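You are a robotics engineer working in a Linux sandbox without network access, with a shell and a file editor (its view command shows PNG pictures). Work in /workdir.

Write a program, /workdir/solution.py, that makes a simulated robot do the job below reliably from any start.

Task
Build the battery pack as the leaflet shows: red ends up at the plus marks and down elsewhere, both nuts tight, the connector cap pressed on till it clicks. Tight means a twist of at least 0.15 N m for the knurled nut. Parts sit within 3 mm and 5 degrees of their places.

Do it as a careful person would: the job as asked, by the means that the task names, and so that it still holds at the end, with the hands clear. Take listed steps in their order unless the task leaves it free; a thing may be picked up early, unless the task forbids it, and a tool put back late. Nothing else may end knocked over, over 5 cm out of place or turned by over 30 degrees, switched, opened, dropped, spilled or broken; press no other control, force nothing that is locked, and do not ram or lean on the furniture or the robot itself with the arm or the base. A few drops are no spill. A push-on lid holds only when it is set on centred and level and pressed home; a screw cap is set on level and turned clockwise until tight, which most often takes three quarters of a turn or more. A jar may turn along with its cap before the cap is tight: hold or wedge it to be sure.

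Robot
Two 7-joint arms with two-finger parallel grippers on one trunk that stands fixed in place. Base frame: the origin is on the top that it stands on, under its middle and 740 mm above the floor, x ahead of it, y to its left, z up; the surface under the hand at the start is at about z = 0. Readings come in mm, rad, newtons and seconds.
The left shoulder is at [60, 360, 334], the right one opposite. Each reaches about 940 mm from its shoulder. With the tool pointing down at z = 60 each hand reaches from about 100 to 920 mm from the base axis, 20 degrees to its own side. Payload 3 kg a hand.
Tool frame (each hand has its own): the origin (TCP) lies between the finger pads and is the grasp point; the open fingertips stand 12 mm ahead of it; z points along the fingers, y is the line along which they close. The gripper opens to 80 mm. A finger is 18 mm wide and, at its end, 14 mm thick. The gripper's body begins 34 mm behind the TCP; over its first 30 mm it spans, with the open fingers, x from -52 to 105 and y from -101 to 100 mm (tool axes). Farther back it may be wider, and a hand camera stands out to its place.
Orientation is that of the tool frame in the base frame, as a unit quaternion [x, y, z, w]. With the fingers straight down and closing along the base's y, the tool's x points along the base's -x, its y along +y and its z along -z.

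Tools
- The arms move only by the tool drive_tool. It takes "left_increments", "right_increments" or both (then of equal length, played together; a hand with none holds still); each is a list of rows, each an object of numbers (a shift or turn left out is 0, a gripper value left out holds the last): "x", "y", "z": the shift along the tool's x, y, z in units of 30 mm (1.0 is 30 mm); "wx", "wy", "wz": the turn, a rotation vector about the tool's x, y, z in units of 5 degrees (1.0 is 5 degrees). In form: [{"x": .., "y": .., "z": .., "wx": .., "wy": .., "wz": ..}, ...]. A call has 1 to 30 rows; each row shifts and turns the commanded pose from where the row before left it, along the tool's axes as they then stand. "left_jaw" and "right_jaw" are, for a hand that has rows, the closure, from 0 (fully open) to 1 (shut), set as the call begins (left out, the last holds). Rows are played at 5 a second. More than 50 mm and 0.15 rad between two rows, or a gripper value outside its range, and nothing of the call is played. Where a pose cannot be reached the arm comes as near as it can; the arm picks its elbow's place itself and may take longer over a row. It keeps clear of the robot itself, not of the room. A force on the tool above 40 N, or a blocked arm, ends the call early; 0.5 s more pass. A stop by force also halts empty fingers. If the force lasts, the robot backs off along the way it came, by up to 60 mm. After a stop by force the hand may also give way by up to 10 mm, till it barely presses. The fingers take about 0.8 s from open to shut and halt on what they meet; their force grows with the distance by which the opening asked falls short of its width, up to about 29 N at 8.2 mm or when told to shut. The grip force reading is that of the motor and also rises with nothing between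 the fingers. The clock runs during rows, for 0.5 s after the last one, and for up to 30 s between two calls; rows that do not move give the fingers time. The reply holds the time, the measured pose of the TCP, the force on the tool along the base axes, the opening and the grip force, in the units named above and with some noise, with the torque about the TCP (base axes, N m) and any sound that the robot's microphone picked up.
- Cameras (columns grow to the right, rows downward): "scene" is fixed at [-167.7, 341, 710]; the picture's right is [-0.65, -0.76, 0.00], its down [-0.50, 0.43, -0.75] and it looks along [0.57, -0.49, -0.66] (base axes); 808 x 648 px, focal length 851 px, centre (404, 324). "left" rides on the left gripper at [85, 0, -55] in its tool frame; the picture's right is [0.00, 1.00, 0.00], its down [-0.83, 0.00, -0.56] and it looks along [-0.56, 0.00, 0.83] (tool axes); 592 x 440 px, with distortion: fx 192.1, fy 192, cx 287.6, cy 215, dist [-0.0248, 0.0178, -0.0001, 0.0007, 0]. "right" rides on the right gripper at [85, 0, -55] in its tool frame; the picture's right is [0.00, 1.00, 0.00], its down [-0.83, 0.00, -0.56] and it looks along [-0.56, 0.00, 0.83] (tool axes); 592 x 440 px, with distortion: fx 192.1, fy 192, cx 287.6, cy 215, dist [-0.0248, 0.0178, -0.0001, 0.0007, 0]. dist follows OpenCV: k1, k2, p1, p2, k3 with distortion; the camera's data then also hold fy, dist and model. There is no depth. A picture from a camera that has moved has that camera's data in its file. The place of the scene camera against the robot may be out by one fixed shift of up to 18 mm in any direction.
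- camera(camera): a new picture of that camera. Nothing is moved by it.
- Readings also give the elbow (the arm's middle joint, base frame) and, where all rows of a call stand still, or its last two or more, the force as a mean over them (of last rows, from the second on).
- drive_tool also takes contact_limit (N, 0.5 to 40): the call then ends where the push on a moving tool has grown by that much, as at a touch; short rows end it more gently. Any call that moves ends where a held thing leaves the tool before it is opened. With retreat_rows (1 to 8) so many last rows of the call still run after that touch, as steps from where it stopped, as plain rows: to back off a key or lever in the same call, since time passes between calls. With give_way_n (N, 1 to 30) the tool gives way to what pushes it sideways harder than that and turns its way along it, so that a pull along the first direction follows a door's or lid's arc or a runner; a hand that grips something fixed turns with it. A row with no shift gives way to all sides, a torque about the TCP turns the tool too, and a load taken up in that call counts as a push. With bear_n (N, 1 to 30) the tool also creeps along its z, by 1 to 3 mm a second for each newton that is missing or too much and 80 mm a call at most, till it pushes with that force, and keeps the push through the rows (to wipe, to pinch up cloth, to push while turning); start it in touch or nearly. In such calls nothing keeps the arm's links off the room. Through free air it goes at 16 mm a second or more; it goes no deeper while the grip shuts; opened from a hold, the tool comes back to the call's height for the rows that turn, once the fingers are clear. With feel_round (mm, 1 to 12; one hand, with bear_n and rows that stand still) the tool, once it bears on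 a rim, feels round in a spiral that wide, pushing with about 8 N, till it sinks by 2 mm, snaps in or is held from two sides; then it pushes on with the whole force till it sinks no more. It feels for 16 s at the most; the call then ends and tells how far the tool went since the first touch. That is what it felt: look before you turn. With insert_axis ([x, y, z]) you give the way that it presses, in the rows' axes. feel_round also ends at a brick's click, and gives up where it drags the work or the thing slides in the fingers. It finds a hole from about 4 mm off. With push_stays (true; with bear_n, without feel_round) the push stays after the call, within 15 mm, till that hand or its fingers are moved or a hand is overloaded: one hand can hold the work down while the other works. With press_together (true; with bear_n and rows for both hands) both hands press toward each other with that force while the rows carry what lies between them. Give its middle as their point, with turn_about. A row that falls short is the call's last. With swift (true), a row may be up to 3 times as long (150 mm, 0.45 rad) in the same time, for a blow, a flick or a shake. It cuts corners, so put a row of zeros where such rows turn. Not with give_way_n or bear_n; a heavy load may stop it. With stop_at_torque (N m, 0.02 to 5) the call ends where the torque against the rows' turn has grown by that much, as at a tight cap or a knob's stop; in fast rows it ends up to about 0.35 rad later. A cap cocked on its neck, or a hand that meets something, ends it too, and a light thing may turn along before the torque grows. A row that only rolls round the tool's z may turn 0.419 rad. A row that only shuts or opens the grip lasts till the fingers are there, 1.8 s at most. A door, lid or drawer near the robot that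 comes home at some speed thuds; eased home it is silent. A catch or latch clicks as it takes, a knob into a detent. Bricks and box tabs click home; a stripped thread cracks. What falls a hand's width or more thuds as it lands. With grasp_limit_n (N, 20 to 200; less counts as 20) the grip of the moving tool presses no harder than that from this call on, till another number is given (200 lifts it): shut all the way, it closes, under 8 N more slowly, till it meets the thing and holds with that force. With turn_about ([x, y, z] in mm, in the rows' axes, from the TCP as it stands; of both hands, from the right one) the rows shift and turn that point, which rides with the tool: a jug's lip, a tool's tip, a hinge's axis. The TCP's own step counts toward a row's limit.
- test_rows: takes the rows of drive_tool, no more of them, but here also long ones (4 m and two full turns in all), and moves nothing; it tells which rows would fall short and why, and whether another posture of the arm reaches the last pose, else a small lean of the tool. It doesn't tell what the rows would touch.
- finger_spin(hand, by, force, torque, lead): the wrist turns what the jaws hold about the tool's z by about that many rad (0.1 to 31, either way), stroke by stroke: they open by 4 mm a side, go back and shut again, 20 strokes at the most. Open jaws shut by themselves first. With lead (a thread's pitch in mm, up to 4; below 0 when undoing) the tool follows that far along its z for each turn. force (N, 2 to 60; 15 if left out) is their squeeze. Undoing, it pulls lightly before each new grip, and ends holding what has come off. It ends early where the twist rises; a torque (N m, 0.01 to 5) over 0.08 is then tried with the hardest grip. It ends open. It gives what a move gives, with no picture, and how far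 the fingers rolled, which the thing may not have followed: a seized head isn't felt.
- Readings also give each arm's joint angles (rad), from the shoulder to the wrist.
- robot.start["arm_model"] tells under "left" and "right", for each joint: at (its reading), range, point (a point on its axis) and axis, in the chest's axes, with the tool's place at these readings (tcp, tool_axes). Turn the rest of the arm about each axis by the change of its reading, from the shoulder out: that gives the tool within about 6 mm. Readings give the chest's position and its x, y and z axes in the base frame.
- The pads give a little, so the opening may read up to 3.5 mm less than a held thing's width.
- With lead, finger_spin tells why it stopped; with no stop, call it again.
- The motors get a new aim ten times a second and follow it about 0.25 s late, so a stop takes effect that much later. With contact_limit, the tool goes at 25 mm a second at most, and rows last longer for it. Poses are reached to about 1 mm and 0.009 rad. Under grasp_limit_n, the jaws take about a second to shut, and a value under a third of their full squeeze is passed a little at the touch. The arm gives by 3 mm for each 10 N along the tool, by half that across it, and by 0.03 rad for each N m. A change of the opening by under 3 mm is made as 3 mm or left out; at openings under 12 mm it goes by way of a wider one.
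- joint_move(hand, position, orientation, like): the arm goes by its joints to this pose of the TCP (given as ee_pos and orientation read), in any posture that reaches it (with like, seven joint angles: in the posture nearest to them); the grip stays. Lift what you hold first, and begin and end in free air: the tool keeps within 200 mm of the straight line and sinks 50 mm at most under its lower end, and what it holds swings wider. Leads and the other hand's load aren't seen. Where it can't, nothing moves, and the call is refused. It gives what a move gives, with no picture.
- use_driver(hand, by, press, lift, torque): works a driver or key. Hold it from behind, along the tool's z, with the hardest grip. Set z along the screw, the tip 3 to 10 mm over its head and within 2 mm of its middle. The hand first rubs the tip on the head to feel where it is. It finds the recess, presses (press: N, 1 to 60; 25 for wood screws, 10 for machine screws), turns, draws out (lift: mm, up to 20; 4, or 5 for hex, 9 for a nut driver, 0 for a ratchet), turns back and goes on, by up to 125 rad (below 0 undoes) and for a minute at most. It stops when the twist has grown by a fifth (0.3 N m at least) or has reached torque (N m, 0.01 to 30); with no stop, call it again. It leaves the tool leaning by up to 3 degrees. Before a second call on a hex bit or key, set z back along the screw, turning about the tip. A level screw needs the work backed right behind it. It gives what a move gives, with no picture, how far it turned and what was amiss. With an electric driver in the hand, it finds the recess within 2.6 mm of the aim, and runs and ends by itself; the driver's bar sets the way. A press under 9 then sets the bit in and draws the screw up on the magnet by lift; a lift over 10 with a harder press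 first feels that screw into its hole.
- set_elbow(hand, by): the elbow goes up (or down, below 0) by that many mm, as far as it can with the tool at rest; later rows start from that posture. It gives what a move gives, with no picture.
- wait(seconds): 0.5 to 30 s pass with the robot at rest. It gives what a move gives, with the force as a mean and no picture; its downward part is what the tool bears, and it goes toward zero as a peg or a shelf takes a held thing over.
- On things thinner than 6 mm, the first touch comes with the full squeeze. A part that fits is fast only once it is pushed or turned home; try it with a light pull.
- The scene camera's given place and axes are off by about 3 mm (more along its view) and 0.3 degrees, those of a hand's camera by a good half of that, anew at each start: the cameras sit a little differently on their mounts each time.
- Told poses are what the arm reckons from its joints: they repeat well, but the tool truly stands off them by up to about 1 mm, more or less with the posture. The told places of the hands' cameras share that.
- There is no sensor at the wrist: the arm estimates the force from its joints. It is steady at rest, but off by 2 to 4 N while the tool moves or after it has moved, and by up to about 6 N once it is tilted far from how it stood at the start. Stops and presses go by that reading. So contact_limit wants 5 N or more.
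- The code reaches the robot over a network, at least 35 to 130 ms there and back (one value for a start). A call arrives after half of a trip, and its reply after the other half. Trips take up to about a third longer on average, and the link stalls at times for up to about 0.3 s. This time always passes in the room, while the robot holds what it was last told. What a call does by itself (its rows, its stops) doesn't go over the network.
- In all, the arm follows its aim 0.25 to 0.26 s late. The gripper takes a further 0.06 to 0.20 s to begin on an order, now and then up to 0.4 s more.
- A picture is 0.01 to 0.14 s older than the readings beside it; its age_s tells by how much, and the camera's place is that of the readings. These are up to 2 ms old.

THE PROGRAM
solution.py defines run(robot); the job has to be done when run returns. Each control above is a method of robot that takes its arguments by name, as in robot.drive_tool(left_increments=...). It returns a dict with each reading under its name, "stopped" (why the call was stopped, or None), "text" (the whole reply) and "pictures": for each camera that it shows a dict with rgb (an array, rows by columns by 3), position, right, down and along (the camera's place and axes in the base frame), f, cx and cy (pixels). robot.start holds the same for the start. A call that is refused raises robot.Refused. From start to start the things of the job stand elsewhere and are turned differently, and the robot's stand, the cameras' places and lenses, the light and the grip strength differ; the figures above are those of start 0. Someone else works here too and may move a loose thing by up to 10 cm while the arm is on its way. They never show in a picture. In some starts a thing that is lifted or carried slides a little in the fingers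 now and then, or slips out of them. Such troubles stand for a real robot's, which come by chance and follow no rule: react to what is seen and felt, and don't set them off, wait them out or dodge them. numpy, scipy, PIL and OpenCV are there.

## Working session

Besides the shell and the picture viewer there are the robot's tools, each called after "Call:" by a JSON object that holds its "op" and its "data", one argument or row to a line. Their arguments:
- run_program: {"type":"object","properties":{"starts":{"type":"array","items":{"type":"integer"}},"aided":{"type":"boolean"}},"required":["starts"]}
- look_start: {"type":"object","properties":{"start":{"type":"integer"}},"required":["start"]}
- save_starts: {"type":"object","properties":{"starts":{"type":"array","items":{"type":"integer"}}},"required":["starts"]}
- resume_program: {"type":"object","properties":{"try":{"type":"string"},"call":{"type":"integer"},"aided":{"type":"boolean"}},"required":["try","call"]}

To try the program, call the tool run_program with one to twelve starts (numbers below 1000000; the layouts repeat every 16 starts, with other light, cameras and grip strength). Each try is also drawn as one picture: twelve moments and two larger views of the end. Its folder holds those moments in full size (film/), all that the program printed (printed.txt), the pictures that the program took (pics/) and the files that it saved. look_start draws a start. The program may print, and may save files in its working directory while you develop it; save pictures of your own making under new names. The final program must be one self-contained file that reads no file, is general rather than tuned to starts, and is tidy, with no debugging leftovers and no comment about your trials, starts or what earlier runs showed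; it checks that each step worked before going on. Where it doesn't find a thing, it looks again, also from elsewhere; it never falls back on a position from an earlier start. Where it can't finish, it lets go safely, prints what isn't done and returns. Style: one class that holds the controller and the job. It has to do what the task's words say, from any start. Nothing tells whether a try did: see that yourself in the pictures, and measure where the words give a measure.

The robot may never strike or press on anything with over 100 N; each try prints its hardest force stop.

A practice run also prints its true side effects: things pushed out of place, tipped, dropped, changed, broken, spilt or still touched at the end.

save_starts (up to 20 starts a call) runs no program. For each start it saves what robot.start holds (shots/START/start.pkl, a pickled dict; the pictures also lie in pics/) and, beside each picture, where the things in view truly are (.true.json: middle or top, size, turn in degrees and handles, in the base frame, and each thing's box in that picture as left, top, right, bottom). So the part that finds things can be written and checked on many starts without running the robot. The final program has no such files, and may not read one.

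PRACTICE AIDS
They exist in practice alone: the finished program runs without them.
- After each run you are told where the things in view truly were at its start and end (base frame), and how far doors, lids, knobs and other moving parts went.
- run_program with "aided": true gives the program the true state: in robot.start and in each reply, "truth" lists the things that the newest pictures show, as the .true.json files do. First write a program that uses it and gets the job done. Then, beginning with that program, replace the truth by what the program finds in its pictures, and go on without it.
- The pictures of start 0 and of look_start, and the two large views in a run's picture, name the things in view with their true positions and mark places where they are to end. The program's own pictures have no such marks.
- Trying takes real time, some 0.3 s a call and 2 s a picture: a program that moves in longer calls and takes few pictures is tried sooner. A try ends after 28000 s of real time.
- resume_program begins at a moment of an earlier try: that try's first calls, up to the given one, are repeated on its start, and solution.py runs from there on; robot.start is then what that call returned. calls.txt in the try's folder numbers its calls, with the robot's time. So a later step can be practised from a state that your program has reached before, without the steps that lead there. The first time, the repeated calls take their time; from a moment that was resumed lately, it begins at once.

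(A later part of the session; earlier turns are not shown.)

```bash
cd /workdir; cat src/e_job.py | head -n 520
```

```text
# ---------------------------------------------------------------- the job

HANDS = ('left', 'right')
READY = [.7, -.3, 0, 2.25, 0, 1.2, -.7]  # joint angles of either arm, high over the mat
AWAY = [.2, -.6, -1.3, 2.2, -.6, 1.1, 0]  # and out at its own side
MIDWAY = np.mean([READY, AWAY], axis=0).tolist()
NUT_TORQUE, LEAST_NUT_TORQUE = .25, .19
BENEATH = {'collar': ('cell', 'sleeve'), 'cover': ('bridge',)}
MOST_MOVES, MOST_SETBACKS, MOST_COMPUTING_SECONDS = 90, 16, 2400


def leaflet_steps(plus):
    """The leaflet's steps, each a list of places in the base's frame; those of one step are filled in any order."""
    def places(kind, spots, height):
        return [SimpleNamespace(kind=kind, pose=pose((*spot, height)), filled=False, fast=kind not in ('nut', 'cap'))
                for spot in spots]

    cells = places('cell', WELLS, 11.5)
    for cell, red_up in zip(cells, np.repeat(plus, 2)):
        cell.pose[:3, :3] = turn('x', 0 if red_up else 180)
    return [cells[:4], cells[4:], places('sleeve', RODS, 15), places('collar', [(0, 0)], 39.5),
            places('bridge', POCKETS, 52), places('cover', [(0, 0)], 52.5), places('nut', RODS, 62.5),
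            places('cap', [PLUG], -1.5)]


class PackBuilder:
    """Drives one arm at a time, with the other out of the way. A setback is raised as a RuntimeError."""

    def __init__(self, robot):
        self.robot = robot
        self.reply = robot.start
        self.arms = {hand: arm_model(robot.start, hand) for hand in HANDS}
        self.mounts = {hand: pose() for hand in HANDS}
        self.base_seen_by = {}
        self.hand = None
        self.aim = None
        self.held = None
        self.blocked = []
        self.shaken = False
        self.base = self.leaflet = None
        self.steps = []
        self.parts = []
        self.clutter = np.zeros((0, 3))

    # ------------------------------------------------------------ moving

    def reading(self, name):
        return self.reply[f'{self.hand}_{name}']

    def tool(self):
        return pose(self.reading('ee_pos'), Rotation.from_quat(self.reading('orientation')).as_matrix())

    def play(self, rows, **options):
        self.reply = self.robot.drive_tool(**{f'{self.hand}_increments': rows}, **options)
        if self.held and self.held.kind == 'cap' and 'snap' in self.reply['text']:
            self.steps[-1][0].filled = True
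        if self.held and self.reading('width') < self.held.width - 5:
            kind, self.held, self.aim = self.held.kind, None, self.tool()
            raise RuntimeError(f'the {kind} has slipped out of the fingers')

    def drive(self, path, step=45, contact=None):
        """Moves through the poses. With a contact limit it tells whether it has touched something on the way."""
        poses = subdivided([self.aim, *path], step, .14)
        rows = rows_along([*poses, poses[-1]])
        for first in range(0, len(rows), 30):
            self.play(rows[first:first + 30], **({'contact_limit': contact} if contact else {}))
            self.aim = poses[min(first + 30, len(poses) - 1)]
            if self.reply['stopped'] or np.linalg.norm((self.tool() - self.aim)[:3, 3]) > 7:
                self.aim = self.tool()
                if contact:
                    return True
                raise RuntimeError(f'the {self.hand} arm fell short: {self.reply["stopped"]}')
        return False

    def reaches(self, target, contact):
        """Goes gently to the target and tells whether it gets there. A touch counts once it is felt twice."""
        for _ in range(3):
            before = self.tool()
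            if not self.drive([target], step=5, contact=contact):
                return True
            if np.linalg.norm((self.tool() - before)[:3, 3]) < 2:
                break
        return np.linalg.norm((self.tool() - target)[:3, 3]) < 3

    def sink(self, target):
        """Goes down to the target, among the things."""
        if not self.reaches(target, 12):
            raise RuntimeError(f'the {self.hand} hand has met something on its way down')

    def settle(self, target, tolerance=.3):
        """Works off what the tool stands beside the target."""
        for _ in range(5):
            error = np.r_[(target - self.tool())[:3, 3],
                          Rotation.from_matrix(target[:3, :3] @ self.tool()[:3, :3].T).as_rotvec()]
            if np.linalg.norm(error * [1, 1, .5, 50, 50, 50]) < 1.3 * tolerance:
                break
            self.drive([nudged(self.aim, .8 * error)])

    def set_jaws(self, width):
        self.play([{'x': 0.}], **{f'{self.hand}_jaw': float(np.clip(1 - width / 80, 0, 1))})

    def can_drive(self, path):
        try:
            rows = rows_along([self.aim, *path])
            return 'fall short' not in self.robot.test_rows(**{f'{self.hand}_increments': rows})['text']
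        except self.robot.Refused:
            return False

    def paths(self, terrain, target, width, held=None, start=None):
        arm = self.arms[self.hand]
        roll = self.reading('joint angles')[6] if start is None else inverse(arm, start[None])[0][0, 6]
        load = carry(held.held, SHAPES[held.kind].corners) if held else np.zeros((0, 3))
        return routes(arm, terrain, self.aim if start is None else start, roll, target, width, load,
                      self.base.pose[:3, 3] * [0, 1, 0] + (380, 0, 230))

    def travel(self, terrain, target):
        """Goes to the target over everything, if a way there is found."""
        path = next(filter(self.can_drive, self.paths(terrain, target, self.reading('width'), self.held)), None)
        if path:
            self.drive(path)
        return bool(path)

    def assume(self, *postures):
        """Takes the arm by its joints through the postures."""
        for joints in postures:
            target = forward(self.arms[self.hand], np.array([joints]))[0][0]
            self.reply = self.robot.joint_move(hand=self.hand, position=target[:3, 3].tolist(), like=joints,
                                               orientation=Rotation.from_matrix(target[:3, :3]).as_quat().tolist())
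            self.aim = self.tool()

    def withdraw(self):
        """Takes the hand up from the work and back into the ready posture."""
        if not self.travel(self.terrain(), forward(self.arms[self.hand], np.array([READY]))[0][0]):
            raised = shifted(self.aim, UP * max(0, 300 - self.aim[2, 3]))
            upright = pose(raised[:3, 3], turn('z', np.degrees(heading(raised))) @ DOWN)
            way = next(filter(self.can_drive, ([raised], [upright], [shifted(upright, (80, 0, 0))])), None)
            if not way:
                self.reply = self.robot.set_elbow(hand=self.hand, by=-120)
            self.drive(way or [raised])
        self.assume(READY)

    def take_up(self, hand):
        """Makes a hand the working one. Each arm reckons the base's place a little differently."""
        if hand != self.hand:
            self.withdraw()
            self.assume(MIDWAY, AWAY)
            before, self.hand = self.base_seen_by[self.hand], hand
            self.base.pose = self.base_seen_by.get(hand, before) @ np.linalg.inv(before) @ self.base.pose
            self.assume(MIDWAY, READY)

    # ------------------------------------------------------------ what stands where

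    def step_due(self):
        """The open places of the first step that has any."""
        return next(filter(None, ([place for place in step if not place.filled] for step in self.steps)), [])

    def open_places(self):
        return [place for step in self.steps for place in step if not place.filled]

    def place_for(self, part):
        return next(place for place in self.open_places() if place.kind == part.kind)

    def goal(self, place):
        return self.base.pose @ place.pose

    def pack(self, before=None):
        """The base with what is on it, or with all that will be on it when the last part of a kind is due."""
        places = [place for step in self.steps for place in step]
        due = max([i for i, place in enumerate(places) if place.kind == before and not place.filled], default=0)
        return [self.base] + [thing_at(place.kind, self.goal(place))
                              for i, place in enumerate(places) if place.filled or i < due]

    def things(self, but=None):
        return [self.leaflet, *self.pack(), *(part for part in self.parts if part is not but)]

    def terrain(self, things=None):
        return relief(mat_under(self.base), things or self.things(), self.clutter)

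    def terrain_when_due(self, part):
        order = [step[0].kind for step in self.steps]
        later = [p for p in self.parts if order.index(p.kind) > order.index(part.kind)]
        return self.terrain([self.leaflet, *self.pack(part.kind), *later])

    # ------------------------------------------------------------ looking

    def picture(self):
        picture = self.robot.camera(camera=self.hand)['pictures'][self.hand]
        return make_view(picture, self.hand, self.mounts[self.hand], self.tool(), self.reading('width'),
                         self.reply['time'])

    def look(self, point, yaw, distances, tilts, but=None):
        """Pictures of a point, from as near and with the hand turned as nearly to the yaw as can be: one or none."""
        terrain = self.terrain()
        tools, yaws, reaches = viewpoints(point, distances, tilts)
        costs = reaches / 40 + np.abs(wrapped(np.radians(yaws - yaw))) * 3
        costs += effort(self.arms[self.hand], terrain, tools, self.reading('width'))
        costs[room(terrain, hand_points(tools, self.reading('width'))) < len(MARGINS)] = np.inf
        if but:
            eyes = tools[:, :3] @ (85, 0, -55, 1)
            costs += [0 if cost == np.inf or in_sight(eye, point[None], self.things(but))[0] else 4
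                      for eye, cost in zip(eyes, costs)]
        for index in cheapest(costs, 6):
            if self.travel(terrain, tools[index]):
                return [self.picture()]
        return []

    def look_at_base(self, views):
        """Adds views of the empty base from several sides to the hand's views, and calibrates its camera on them."""
        views = [view for view in views if view.hand == self.hand]
        for yaw in (0, -55, -110, 110, 55):
            views += self.look(self.base.pose[:3, 3], yaw, (100, 130), (0,))
        mount = calibrate(self.base, views)
        if agreement(self.base, views[-3:], ())[0] < .3:
            raise RuntimeError('the base is not where it was taken to be')
        self.mounts[self.hand] = self.mounts[self.hand] @ mount
        self.base_seen_by[self.hand] = self.base.pose
        return views

    def begin(self):
        """Finds the base and the leaflet from high up, calibrates both cameras and reads the marks on the base."""
        overviews = []
        for self.hand, side in zip(HANDS, (1, -1)):
            self.aim = self.tool()
            self.drive([shifted(self.aim, UP * max(0, 340 - self.aim[2, 3])),
                        pose((370, 260 * side - 50, 330), turn('y', 25) @ DOWN)])
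            overviews.append(self.picture())
            if side > 0:
                self.assume(MIDWAY, AWAY)
        for y in (-40, 100, -180):
            self.drive([pose((370, y, 330), self.aim[:3, :3])])
            overviews.append(self.picture())
            self.base = find_base(overviews)
            self.leaflet = self.base and find_leaflet(overviews, self.base)
            if self.leaflet:
                break
        else:
            raise RuntimeError('the mat with the base and the leaflet are not in sight')
        views = self.look_at_base(overviews)
        self.take_up(HANDS[0])
        views += self.look_at_base(overviews)
        for yaw in (20, -20, 180):
            plus = plus_columns(self.base, views)
            if plus is not None:
                break
            views += self.look(self.base.pose[:3, 3], yaw, (90,), (-15,))
        else:
            raise RuntimeError('the marks on the base cannot be read')
        self.steps = leaflet_steps(plus)
        return [view for view in views if view.hand == self.hand]

    def missing(self):
        return {kind: sum(place.kind == kind for place in self.open_places())
                - sum(part.kind == kind for part in self.parts) for kind in KINDS}

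    def survey(self, views=(), wide=False):
        """Looks over the whole mat and round it, keeps the parts that are still in place and finds the others."""
        views = list(views)
        self.set_jaws(80)
        sides = (-330, -165, 0, 165, 330) if wide else (-250, -85, 85, 250)
        for row, x in enumerate((-140, 0, 130) if wide else (-100, 70)):
            for y in sides[::(-1) ** row]:
                views += self.look(self.base.pose[:3, 3] * [1, 1, 0] + (x, y, 0), 0, (185, 230), (20,))
        self.find_base_again(views)
        self.leaflet = find_leaflet(views, self.base) or self.leaflet
        mat = mat_under(self.base)
        self.parts = [part for part in self.parts if self.still_there(part, best_views(views, part.pose[:3, 3], 4))]
        old = list(self.parts)
        for margin in (110, 110, 320 if wide else 180):
            if any(self.missing().values()):
                self.parts += find_parts(views, mat, self.leaflet, self.pack() + self.parts, self.missing(), margin)
        self.clutter = find_clutter(views, mat, self.leaflet, self.pack() + self.parts)
        for part in [part for part in self.parts if not any(part is kept for kept in old)]:
            part.views = best_views(views, part.pose[:3, 3], 3)
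            if part.kind in ('nut', 'cap') or not part.resting or abs(part.pose[2, 2]) < .9 or score(part) < .35:
                self.inspect(part)

    def find_base_again(self, views):
        """Follows the base if it has been moved."""
        others = self.pack()[1:]
        if score(refit(self.base, views, RESTING, others)) < .2:
            self.base = find_base(views) or self.base
        self.base = refit(self.base, best_views(views, self.base.pose[:3, 3], 6), RESTING, self.pack()[1:])

    def still_there(self, part, views):
        seen = fit(part, views, RESTING if part.resting else TUMBLED, self.things(part))
        return score(seen) > .3 and np.linalg.norm((seen.pose - part.pose)[:3, 3]) < 2.5

    def inspect(self, part):
        """Looks closely from several sides at how a part lies; it is forgotten if it isn't there."""
        middle, others = part.pose[:3, 3], self.things(part)
        level = np.argmin(np.abs(part.pose[2, :3]) + [0, .5, .2])
        yaw = np.degrees(np.arctan2(part.pose[1, level], part.pose[0, level]))
        views = []
        for aside in (0, 180, 90, -90):
            views += self.look(middle, yaw + aside, (60, 90, 125), (-15, 0) if part.kind == 'cap' else (-15, 0, 20),
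                               but=part)
            if aside:
                seen = identify(part.kind, middle, views + part.views, mat_under(self.base), others)
                turned = cap_turned_to_opening(seen, views, others) if part.kind == 'cap' else seen.pose
                if score(seen) > .3 and turned is not None:
                    break
        part.unclear = turned is None
        part.pose, part.resting = seen.pose if part.unclear else turned, seen.resting
        part.views, part.checked = views or part.views, False
        if score(seen) <= .3:
            self.forget(part)

    def forget(self, part):
        self.parts = [other for other in self.parts if other is not part]

    def find_all(self):
        """Surveys the work until every part that is still to be fitted is found, if need be with the other hand."""
        for attempt in range(3):
            if not any(self.missing().values()):
                return
            if attempt == 2:
                self.take_up(HANDS[self.hand == HANDS[0]])
            self.survey(self.search_pack(.33) if attempt else (), wide=attempt > 0)

    # ------------------------------------------------------------ planning

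    def plans(self, hand, terrain, part, place, purpose):
        """Grips with the pose at which the part is then let go, and their costs, the better grips first."""
        arm, goal, spots, dead_ends = self.arms[hand], self.goal(place), {}, 0
        later = None if purpose == 'fit' else self.terrain_when_due(part)
        least = 15 + 50 * min(part.moves, 2) * (purpose == 'shift')
        untried = (ranked for ranked in ranked_grips(arm, terrain, grips(part, goal, purpose))
                   if all(apart(ranked[1].tool, tool) > 12 for tool in self.blocked[-4:]))
        for grip_cost, grip in islice(untried, 30):
            if purpose == 'fit':
                targets = ranked_targets(arm, terrain, grip, seats(part.kind, goal), 0)[:2]
            else:
                key = (*grip.up.round(2), grip.fall)
                spots[key] = spots.get(key) or resting_places(terrain, part, grip, least)
                tried = ranked_targets(arm, terrain, grip, *spots[key])[:60:6]
                targets = list(islice((t for t in tried if self.leads_on(settled(grip, t[1]), place, later)), 2))
                dead_ends += 0 if targets else len(tried)
            for cost, target in targets:
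                yield grip_cost + cost, grip, target
            if dead_ends > 40:
                return

    def leads_on(self, part, place, terrain):
        """Whether a part that lies so can be fitted, or else turned further."""
        goal = self.goal(place)
        upright = part.pose[2, 2] * goal[2, 2] > .9 or (part.kind == 'sleeve' and part.pose[2, 2] < -.9)
        if upright:
            return any(next(self.plans(hand, terrain, part, place, 'fit'), (np.inf,))[0] < 7 for hand in HANDS)
        return self.ease_of(grips(part, goal, 'turn'), terrain) < 10

    def ease_of(self, options, terrain):
        """The cost of the best of the grips for either arm."""
        return min((cost for arm in self.arms.values() for cost, _ in ranked_grips(arm, terrain, options)),
                   default=np.inf)

    def try_to(self, purpose, part, place):
        """Carries a part to its place or to a better spot by the best plan that the arms can follow, if any."""
        terrain = self.terrain(self.things(part))
        choices = []
        for hand in HANDS:
            plans = self.plans(hand, terrain, part, place, purpose)
            first = next(plans, None)
            if first:
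                choices.append((first[0] + 2 * (hand != self.hand), hand, chain([first], islice(plans, 14))))
        for _, hand, plans in sorted(choices):
            self.take_up(hand)
            for _, grip, target in plans:
                path = self.whole_way(terrain, part, grip, target, purpose == 'fit')
                if path:
                    taken = self.pick(part, grip, path)
                    if taken and purpose == 'fit':
                        self.fit_in(place, target)
                    elif taken:
                        self.put_down(target)
                    return True
        return False

    def whole_way(self, terrain, part, grip, target, fitting):
        """The path to over the part, if the arm can also take it from there and bring it to the target."""
        release = target @ np.linalg.inv(grip.held)
        rise = HOLDS[part.kind].travel + 8 if fitting else HOVER
        for path in self.paths(self.terrain(), hover_over(grip.tool), max(grip.opening, self.reading('width'))):
            if self.can_drive([*path, grip.tool]):
                onward = self.paths(terrain, shifted(release, rise * UP), grip.width, grip, start=grip.tool)
                if any(self.can_drive([*path, grip.tool, *rest, release]) for rest in onward):
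                    return path
        return None

    def clear_the_way(self):
        """Moves the parts that could no longer be taken once the pack has grown. Tells whether it has moved one."""
        for part in self.parts:
            if not part.checked:
                place = self.place_for(part)
                part.checked = (not inside(self.base, part.pose[:3, 3] * [1, 1, 0] + 30 * UP, 10) and self.ease_of(
                    grips(part, self.goal(place), 'shift'), self.terrain_when_due(part)) < 5)
                if not part.checked and part.moves < 2 and self.try_to('shift', part, place):
                    return True
        return False

    def work_on(self, step):
        """Fits one part of the step, or else brings one nearer to being fitted."""
        def amiss(part, place):
            return -abs(part.pose[2, 2]) if part.kind == 'sleeve' else -part.pose[2, 2] * place.pose[2, 2]

        pairs = sorted(((part, place) for place in step for part in self.parts if part.kind == place.kind),
                       key=lambda pair: round(amiss(*pair)))
        for purpose, least, most in (('fit', -1, -.85), ('turn', -.95, .5), ('shift', -1, .5), ('turn', .5, 1),
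                                     ('shift', .5, 1)):
            for part, place in pairs:
                allowed = part.moves < 5 if purpose == 'shift' else not part.unclear
                if allowed and least - .01 <= amiss(part, place) <= most + .01 and self.try_to(purpose, part, place):
                    return
        stuck = [part for part in self.parts if part.kind == step[0].kind]
        if not any(map(self.drag_free, stuck)) and not any(map(self.make_room, stuck)):
            self.parts = [part for part in self.parts if part.kind != step[0].kind]
            raise RuntimeError(f'no {step[0].kind} can be reached')

    def drag_free(self, part):
        """Drags a part that can't be gripped to where it can. Tells whether it has."""
        def is_free(by):
            return self.ease_of(grips(thing_at(part.kind, shifted(part.pose, by)), goal, 'shift'), terrain) < 6

        goal, terrain = self.goal(self.place_for(part)), self.terrain(self.things(part))
        return (part.moves < 5 and not is_free(np.zeros(3))
                and any(self.drag(terrain, part, by) for by in filter(is_free, drags(terrain, part))))

    def make_room(self, part):
        """Moves one of a part's nearest neighbours away. Tells whether it has."""
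        def distance(other):
            return np.linalg.norm((other.pose - part.pose)[:3, 3]) - SHAPES[other.kind].radius

        return any(self.try_to('shift', other, self.place_for(other)) for other in sorted(self.parts, key=distance)[:4]
                   if other is not part and other.moves < 1 and distance(other) < 120)

    # ------------------------------------------------------------ handling

    def pick(self, part, grip, path):
        """Takes a part after a last look. Tells whether it has; if it lies otherwise than planned for, it hasn't."""
        if not part.resting and self.reply['time'] > part.views[0].time + 150:  # what leans may creep
            self.inspect(part)
            return False
        self.drive(path[:-1])
        self.set_jaws(grip.opening)
        views = [self.picture()]
        for other in self.parts:
            if vanished(views[0], other, self.things(other)):
                raise RuntimeError(f'a {other.kind} is no longer where it was')
        self.sink(path[-1])
        views.append(self.picture())
        seen = (refit(part, views, RESTING, self.things(part)) if part.resting
                else refit(part, views + part.views, TUMBLED, self.things(part)))
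        if score(seen) < .25 or vanished(views[-1], seen, self.things(part)):
            raise RuntimeError(f'the {part.kind} is no longer where it was')
        found = shifted(seen.pose, max(0, -clearance(seen, mat_under(self.base))) * UP)
        tool, part.pose = found @ np.linalg.inv(part.pose) @ grip.tool, found
        if apart(tool, grip.tool) > 5:
            return False
        self.drive([hover_over(tool)])
        self.settle(hover_over(tool), .4)
        self.reaches(shifted(self.aim, (tool - hover_over(tool))[:3, 3]), 8)
        self.blocked.append(tool)
        if self.tool()[2, 3] > tool[2, 3] + 3:
            raise RuntimeError(f'the fingers have met something on the way down to the {part.kind}')
        self.set_jaws(0)
        self.forget(part)
        if abs(self.reading('width') - grip.width) > 3.5:
            self.set_jaws(grip.opening)
            raise RuntimeError(f'the fingers have missed the {part.kind}')
        self.held, self.blocked = grip, []
        grip.held = shifted(np.eye(4), (np.linalg.inv(self.tool()) @ tool)[:3, 3] * [0, 0, 1]) @ grip.held
        grip.width, grip.moves = min(grip.width, self.reading('width') + 1), part.moves + 1
        self.drive([shifted(self.aim, 20 * UP)], step=10)
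        return True

    def drag(self, terrain, part, by):
        """Presses lightly on a part with the shut fingers and draws it along. Tells whether an arm could."""
        tools = touches(part)
        for hand in sorted(HANDS, key=lambda hand: hand != self.hand):
            costs = sum(effort(self.arms[hand], terrain, shifted(tools, share * by), 0) for share in (0, .5, 1))
            for tool in tools[cheapest(costs, 3)]:
                self.take_up(hand)
                self.withdraw()
                self.set_jaws(0)
                if self.travel(self.terrain(), shifted(tool, HOVER * UP)):
                    self.settle(shifted(tool, HOVER * UP), .6)
                    self.reaches(shifted(self.aim, -(HOVER + 5) * UP), 5)
                    self.drive([shifted(self.aim, -1.5 * UP), shifted(self.aim, by - 1.5 * UP)], step=3)
                    self.withdraw()
                    self.set_jaws(80)
                    part.pose, part.views, part.moves = shifted(part.pose, by), [], part.moves + 1
                    self.inspect(part)
                    return True
        return False

    def bring(self, target):
        """Carries the held part to high over a target and takes a view of it there."""
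        release = target @ np.linalg.inv(self.held.held)
        path = next(filter(self.can_drive, self.paths(self.terrain(), shifted(release, UP * HOVER), self.held.width,
                                                      self.held)), None)
        if not path:
            raise RuntimeError(f'no way is found for the {self.held.kind}')
        self.drive(path[:-1])
        return self.look_at_load()

    def look_at_load(self):
        """A view of the held part, by which its pose in the tool is corrected."""
        view, tool = self.picture(), self.tool()
        load = in_fingers(thing_at(self.held.kind, tool @ self.held.held), view, tool, self.pack())
        self.held.held = np.linalg.inv(tool) @ load.pose
        return view

    def let_go(self):
        """Opens the fingers a little and lifts them off."""
        width, self.held = self.reading('width'), None
        self.set_jaws(width + RELEASE + 1)
        self.drive([hover_over(self.aim)], step=12)

    def put_down(self, target):
```

```bash
cd /workdir; sed -n 520,780p src/e_job.py
```

```text
    def put_down(self, target):
        """Sets the held part down and looks at how it has come to rest."""
        grip = self.held
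        self.bring(target)
        over = shifted(target @ np.linalg.inv(grip.held), 10 * UP)
        self.sink(over)
        self.settle(over, .6)
        self.drive([shifted(self.aim, -16 * UP)], step=2, contact=5)
        self.let_go()
        expected = settled(grip, target)
        views = [self.picture()]
        part = refit(expected, views, RESTING, self.things())
        part.views, part.moves = views, grip.moves
        self.parts.append(part)
        if part.kind == 'cap' or score(part) < .4 or apart(part.pose, expected.pose) > 8:
            self.inspect(part)

    def fit_in(self, place, target):
        """Lowers the held part into its place, makes it fast and checks that it is there."""
        hold, seat = HOLDS[place.kind], np.linalg.inv(self.base.pose) @ target
        view, high = self.bring(target), self.aim
        for _ in range(3):
            load = thing_at(place.kind, self.tool() @ self.held.held)
            base = fit(self.base, [view], spread((1, 1, .01), (.02, .02, .5)), [*self.pack()[1:], load])
            release = (base if score(base) > .3 else self.base).pose @ seat @ np.linalg.inv(self.held.held)
            over = shifted(release, (hold.travel + 6) * UP)
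            self.sink(over)
            self.settle(over)
            gone_in = self.lower(place, release)
            if self.press_home(place) if place.kind == 'cap' else gone_in:
                break
            self.drive([shifted(self.aim, (high - self.aim)[2, 3] * UP)], step=15)
            view = self.look_at_load()
        else:
            raise RuntimeError(f'the {place.kind} does not go into its place')
        if place.kind == 'nut':
            self.tighten(place)
        else:
            self.let_go()
        if not place.filled:
            self.confirm(place)

    def lower(self, place, release):
        """Lowers the held part, feeling for the way in where it meets a rim. Tells whether it has gone in."""
        def gap():
            return (self.tool() - release)[2, 3]

        for felt in range(3):
            self.drive([shifted(self.aim, -(gap() + 4 * (place.kind != 'cell')) * UP)], step=4, contact=6)
            if place.filled or gap() < (3 if felt else min(3, HOLDS[place.kind].travel / 3)):
                return True
            if felt < 2:
                self.play([{'x': 0.}], bear_n=6, feel_round=4, insert_axis=(-self.tool()[2, :3]).tolist())
                self.aim = self.tool()
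        return False

    def press_home(self, place):
        """Pushes the cap down, harder and harder, until it clicks. Tells whether it has."""
        start = self.aim
        for _ in range(10):
            if self.reading('ft_force')[2] > (12 if place.filled else 28):
                break
            self.drive([shifted(self.aim, -1.5 * UP)], contact=20)
        self.drive([start])
        return place.filled

    def tighten(self, place, seated=False):
        """Spins the nut down until it is tight, and lifts the fingers off.

        The twist is only felt where it rises within one call, so the first calls end short of the seat. A nut that
        is seated already shows no rise: it is tight once the hardest grip has been turned on it.
        """
        self.held, level = None, self.goal(place)[2, 3] + HOLDS['nut'].along
        for by, force in ((14.5, 15), (6, 60)) if seated else ((14.5, 15), (14.5, 15), (31, 15), (12, 60)):
            self.reply = self.robot.finger_spin(hand=self.hand, by=by, force=force, lead=.8, torque=NUT_TORQUE)
            self.aim, stopped = self.tool(), self.reply['stopped'] or ''
            twist = re.search(r'at about ([\d.]+) N m', stopped)
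            place.fast = ('torque asked' in stopped or bool(twist and float(twist[1]) >= LEAST_NUT_TORQUE)
                          or (seated and force == 60 and not stopped))
            if place.fast or 'nothing' in stopped or self.aim[2, 3] > level + 6:
                break
        if self.reading('width') < 25:
            self.set_jaws(32)
        self.drive([hover_over(self.aim)], step=12)
        if not place.fast:
            raise RuntimeError('the nut has not become tight')

    def judge(self, place, views):
        """Counts a place as filled if the views show its part in it, and as open if not."""
        place.filled, expected = False, thing_at(place.kind, self.goal(place))
        seen = fit(expected, views, spread((1, 1, .02), (.02, .02, .02)), self.pack())
        place.filled = score(seen) > .3 and seen.colour > .55 and apart(seen.pose, expected.pose) < 2

    def confirm(self, place):
        """Makes sure that the part that has just been fitted is in its place, from more sides if need be."""
        views = [self.picture()]
        self.judge(place, views)
        for yaw in (0, 90):
            if not place.filled:
                views += self.look(self.goal(place)[:3, 3], yaw, (70, 100), (0, -15))
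                self.judge(place, views)
        if not place.filled:
            raise RuntimeError(f'the {place.kind} is not seen in its place')

    def check_beneath(self, plate):
        """Looks whether all that a plate will cover is still there, and reopens the places that are empty."""
        self.shaken = False
        if any(part.kind == plate.kind and part.pose[2, 3] > 60 for part in self.parts):
            return
        views = self.look_around(self.goal(plate)[:3, 3])
        for place in chain(*self.steps):
            if place.filled and place.kind in BENEATH[plate.kind]:
                self.judge(place, views)

    def look_around(self, point):
        self.set_jaws(80)
        return [view for yaw in (0, 90, -90, 180) for view in self.look(point, yaw, (90, 120), (0,))]

    def search_pack(self, least):
        """Looks on the pack for a part that is due but missing, with the least score to go by. Gives the views."""
        views, step = [], self.step_due()
        if step and self.missing()[step[0].kind]:
            views = self.look_around(np.mean([self.goal(place)[:3, 3] for place in step], axis=0))
            if step[0].kind == 'nut':
                self.keep_upright(views)
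            self.find_base_again(views)
            for place in step:
                if self.missing()[place.kind]:
                    self.examine(place, views, least)
        return views

    def keep_upright(self, views):
        """Sets the pack back by its cover if spinning a nut has left it leaning on the rim of its nest."""
        seat = self.steps[-3][0]
        cover = leaning_cover(self.base, seat.pose, views)
        if not cover:
            return
        terrain = self.terrain([self.leaflet, *self.parts])
        for _, grip in ranked_grips(self.arms[self.hand], terrain, grips(cover, self.goal(seat), 'fit'))[:8]:
            upright = min((goal @ np.linalg.inv(grip.held) for goal in seats('cover', self.goal(seat))),
                          key=lambda tool: apart(tool, grip.tool))
            if self.travel(self.terrain(), shifted(hover_over(grip.tool), 20 * UP)):
                self.set_jaws(80)
                self.sink(grip.tool)
                self.set_jaws(0)
                self.drive([shifted(self.aim, 8 * UP), shifted(upright, 14 * UP)], step=4)
                self.settle(shifted(upright, 14 * UP))
                self.drive([shifted(self.aim, -14 * UP)], step=2, contact=15)
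                self.let_go()
                break
        raise RuntimeError('the pack was leaning')

    def examine(self, place, views, least):
        """Finds out whether a lost part has ended up in a place, or loose on top of it."""
        expected = thing_at(place.kind, self.goal(place))
        seen = near_place(expected, views, self.things())
        flipped = fit(thing_at(seen.kind, seen.pose @ pose(axes=turn('x', 180))), views, RESTING, self.things())
        if score(seen) < least or seen.colour < .55:
            return
        if seen.kind == 'cell' and score(flipped) > score(seen):
            seen = flipped
        if place.fast and apart(seen.pose, expected.pose) < 2.8:
            place.filled = True
        elif seen.kind == 'nut' and np.linalg.norm((seen.pose - expected.pose)[:2, 3]) < 2.5:
            self.tighten_again(place, (seen.pose - expected.pose)[2, 3])
        else:
            seen.resting, seen.views = False, views
            self.parts.append(seen)

    def tighten_again(self, place, height):
        """Goes back to a nut that sits on its rod, so high over its seat, and tightens it."""
        terrain, at = self.terrain(), shifted(self.goal(place), height * UP)
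        for _, grip in ranked_grips(self.arms[self.hand], terrain, grips(thing_at('nut', at), at, 'fit'))[:8]:
            if self.travel(terrain, hover_over(grip.tool)):
                self.set_jaws(grip.opening)
                self.settle(hover_over(grip.tool))
                self.sink(shifted(self.aim, -HOVER * UP))
                self.tighten(place, seated=height < 1.5)
                return self.confirm(place)

    def set_aside(self):
        """Lifts what the hand still holds and puts it down on free ground."""
        self.drive([shifted(self.aim, max(0, 175 - self.aim[2, 3]) * UP)], step=15)
        grip, terrain = self.held, self.terrain()
        grip.tool = self.tool()
        places, costs = resting_places(terrain, thing_at(grip.kind, grip.tool @ grip.held), grip)
        tips = carry(places[0] @ np.linalg.inv(grip.held), FINGERTIPS)
        bottom = carry(places[0], SHAPES[grip.kind].corners)[:, 2].min()
        places[:, 2, 3] += max(0, bottom + 1.5 - tips[:, 2].min())
        for _, target in ranked_targets(self.arms[self.hand], terrain, grip, places, costs)[:60:6]:
            release = target @ np.linalg.inv(grip.held)
            if any(self.can_drive([*path, release])
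                   for path in self.paths(terrain, shifted(release, HOVER * UP), grip.width, grip)):
                return self.put_down(target)
        raise RuntimeError(f'there is no room to put the {grip.kind} down')

    # ------------------------------------------------------------ the whole job

    def recover(self):
        """Frees the hand after a setback and takes stock again, of the pack first."""
        self.aim, self.shaken = self.tool(), True
        if self.held:
            self.set_aside()
        self.withdraw()
        self.survey(self.search_pack(.45))

    def advance(self, upset):
        """Does the next piece of the job."""
        fresh = not self.steps
        if fresh:
            self.survey(self.begin())
        elif upset:
            self.recover()
        if self.step_due() and (fresh or upset or self.missing()[self.step_due()[0].kind]):
            self.find_all()
        step = self.step_due()
        if step and self.shaken and step[0].kind in BENEATH:
            self.check_beneath(step[0])
        elif step and not self.clear_the_way():
            self.work_on(step)

    def finish(self):
        """Lets go of what may still be held, as low as it can, and takes the hand clear."""
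        try:
            self.aim = self.tool()
            if self.held:
                self.drive([shifted(self.aim, -self.aim[2, 3] * UP)], step=4, contact=6)
                self.let_go()
            if self.steps:
                self.withdraw()
        except (RuntimeError, self.robot.Refused) as setback:
            print('Setback:', setback)
        left = [place.kind for place in self.open_places()] if self.steps else list(KINDS)
        print('Not fitted: ' + ', '.join(left) if left else 'The pack is built.')

    def build(self):
        setbacks, upset, deadline = 0, False, time.process_time() + MOST_COMPUTING_SECONDS
        for _ in range(MOST_MOVES):
            try:
                self.advance(upset)
                upset = False
            except (RuntimeError, self.robot.Refused) as setback:
                print('Setback:', setback)
                setbacks, upset = setbacks + 1, True
            if setbacks > MOST_SETBACKS or time.process_time() > deadline or (self.steps and not self.open_places()):
                break
        self.finish()


def run(robot):
    PackBuilder(robot).build()
```

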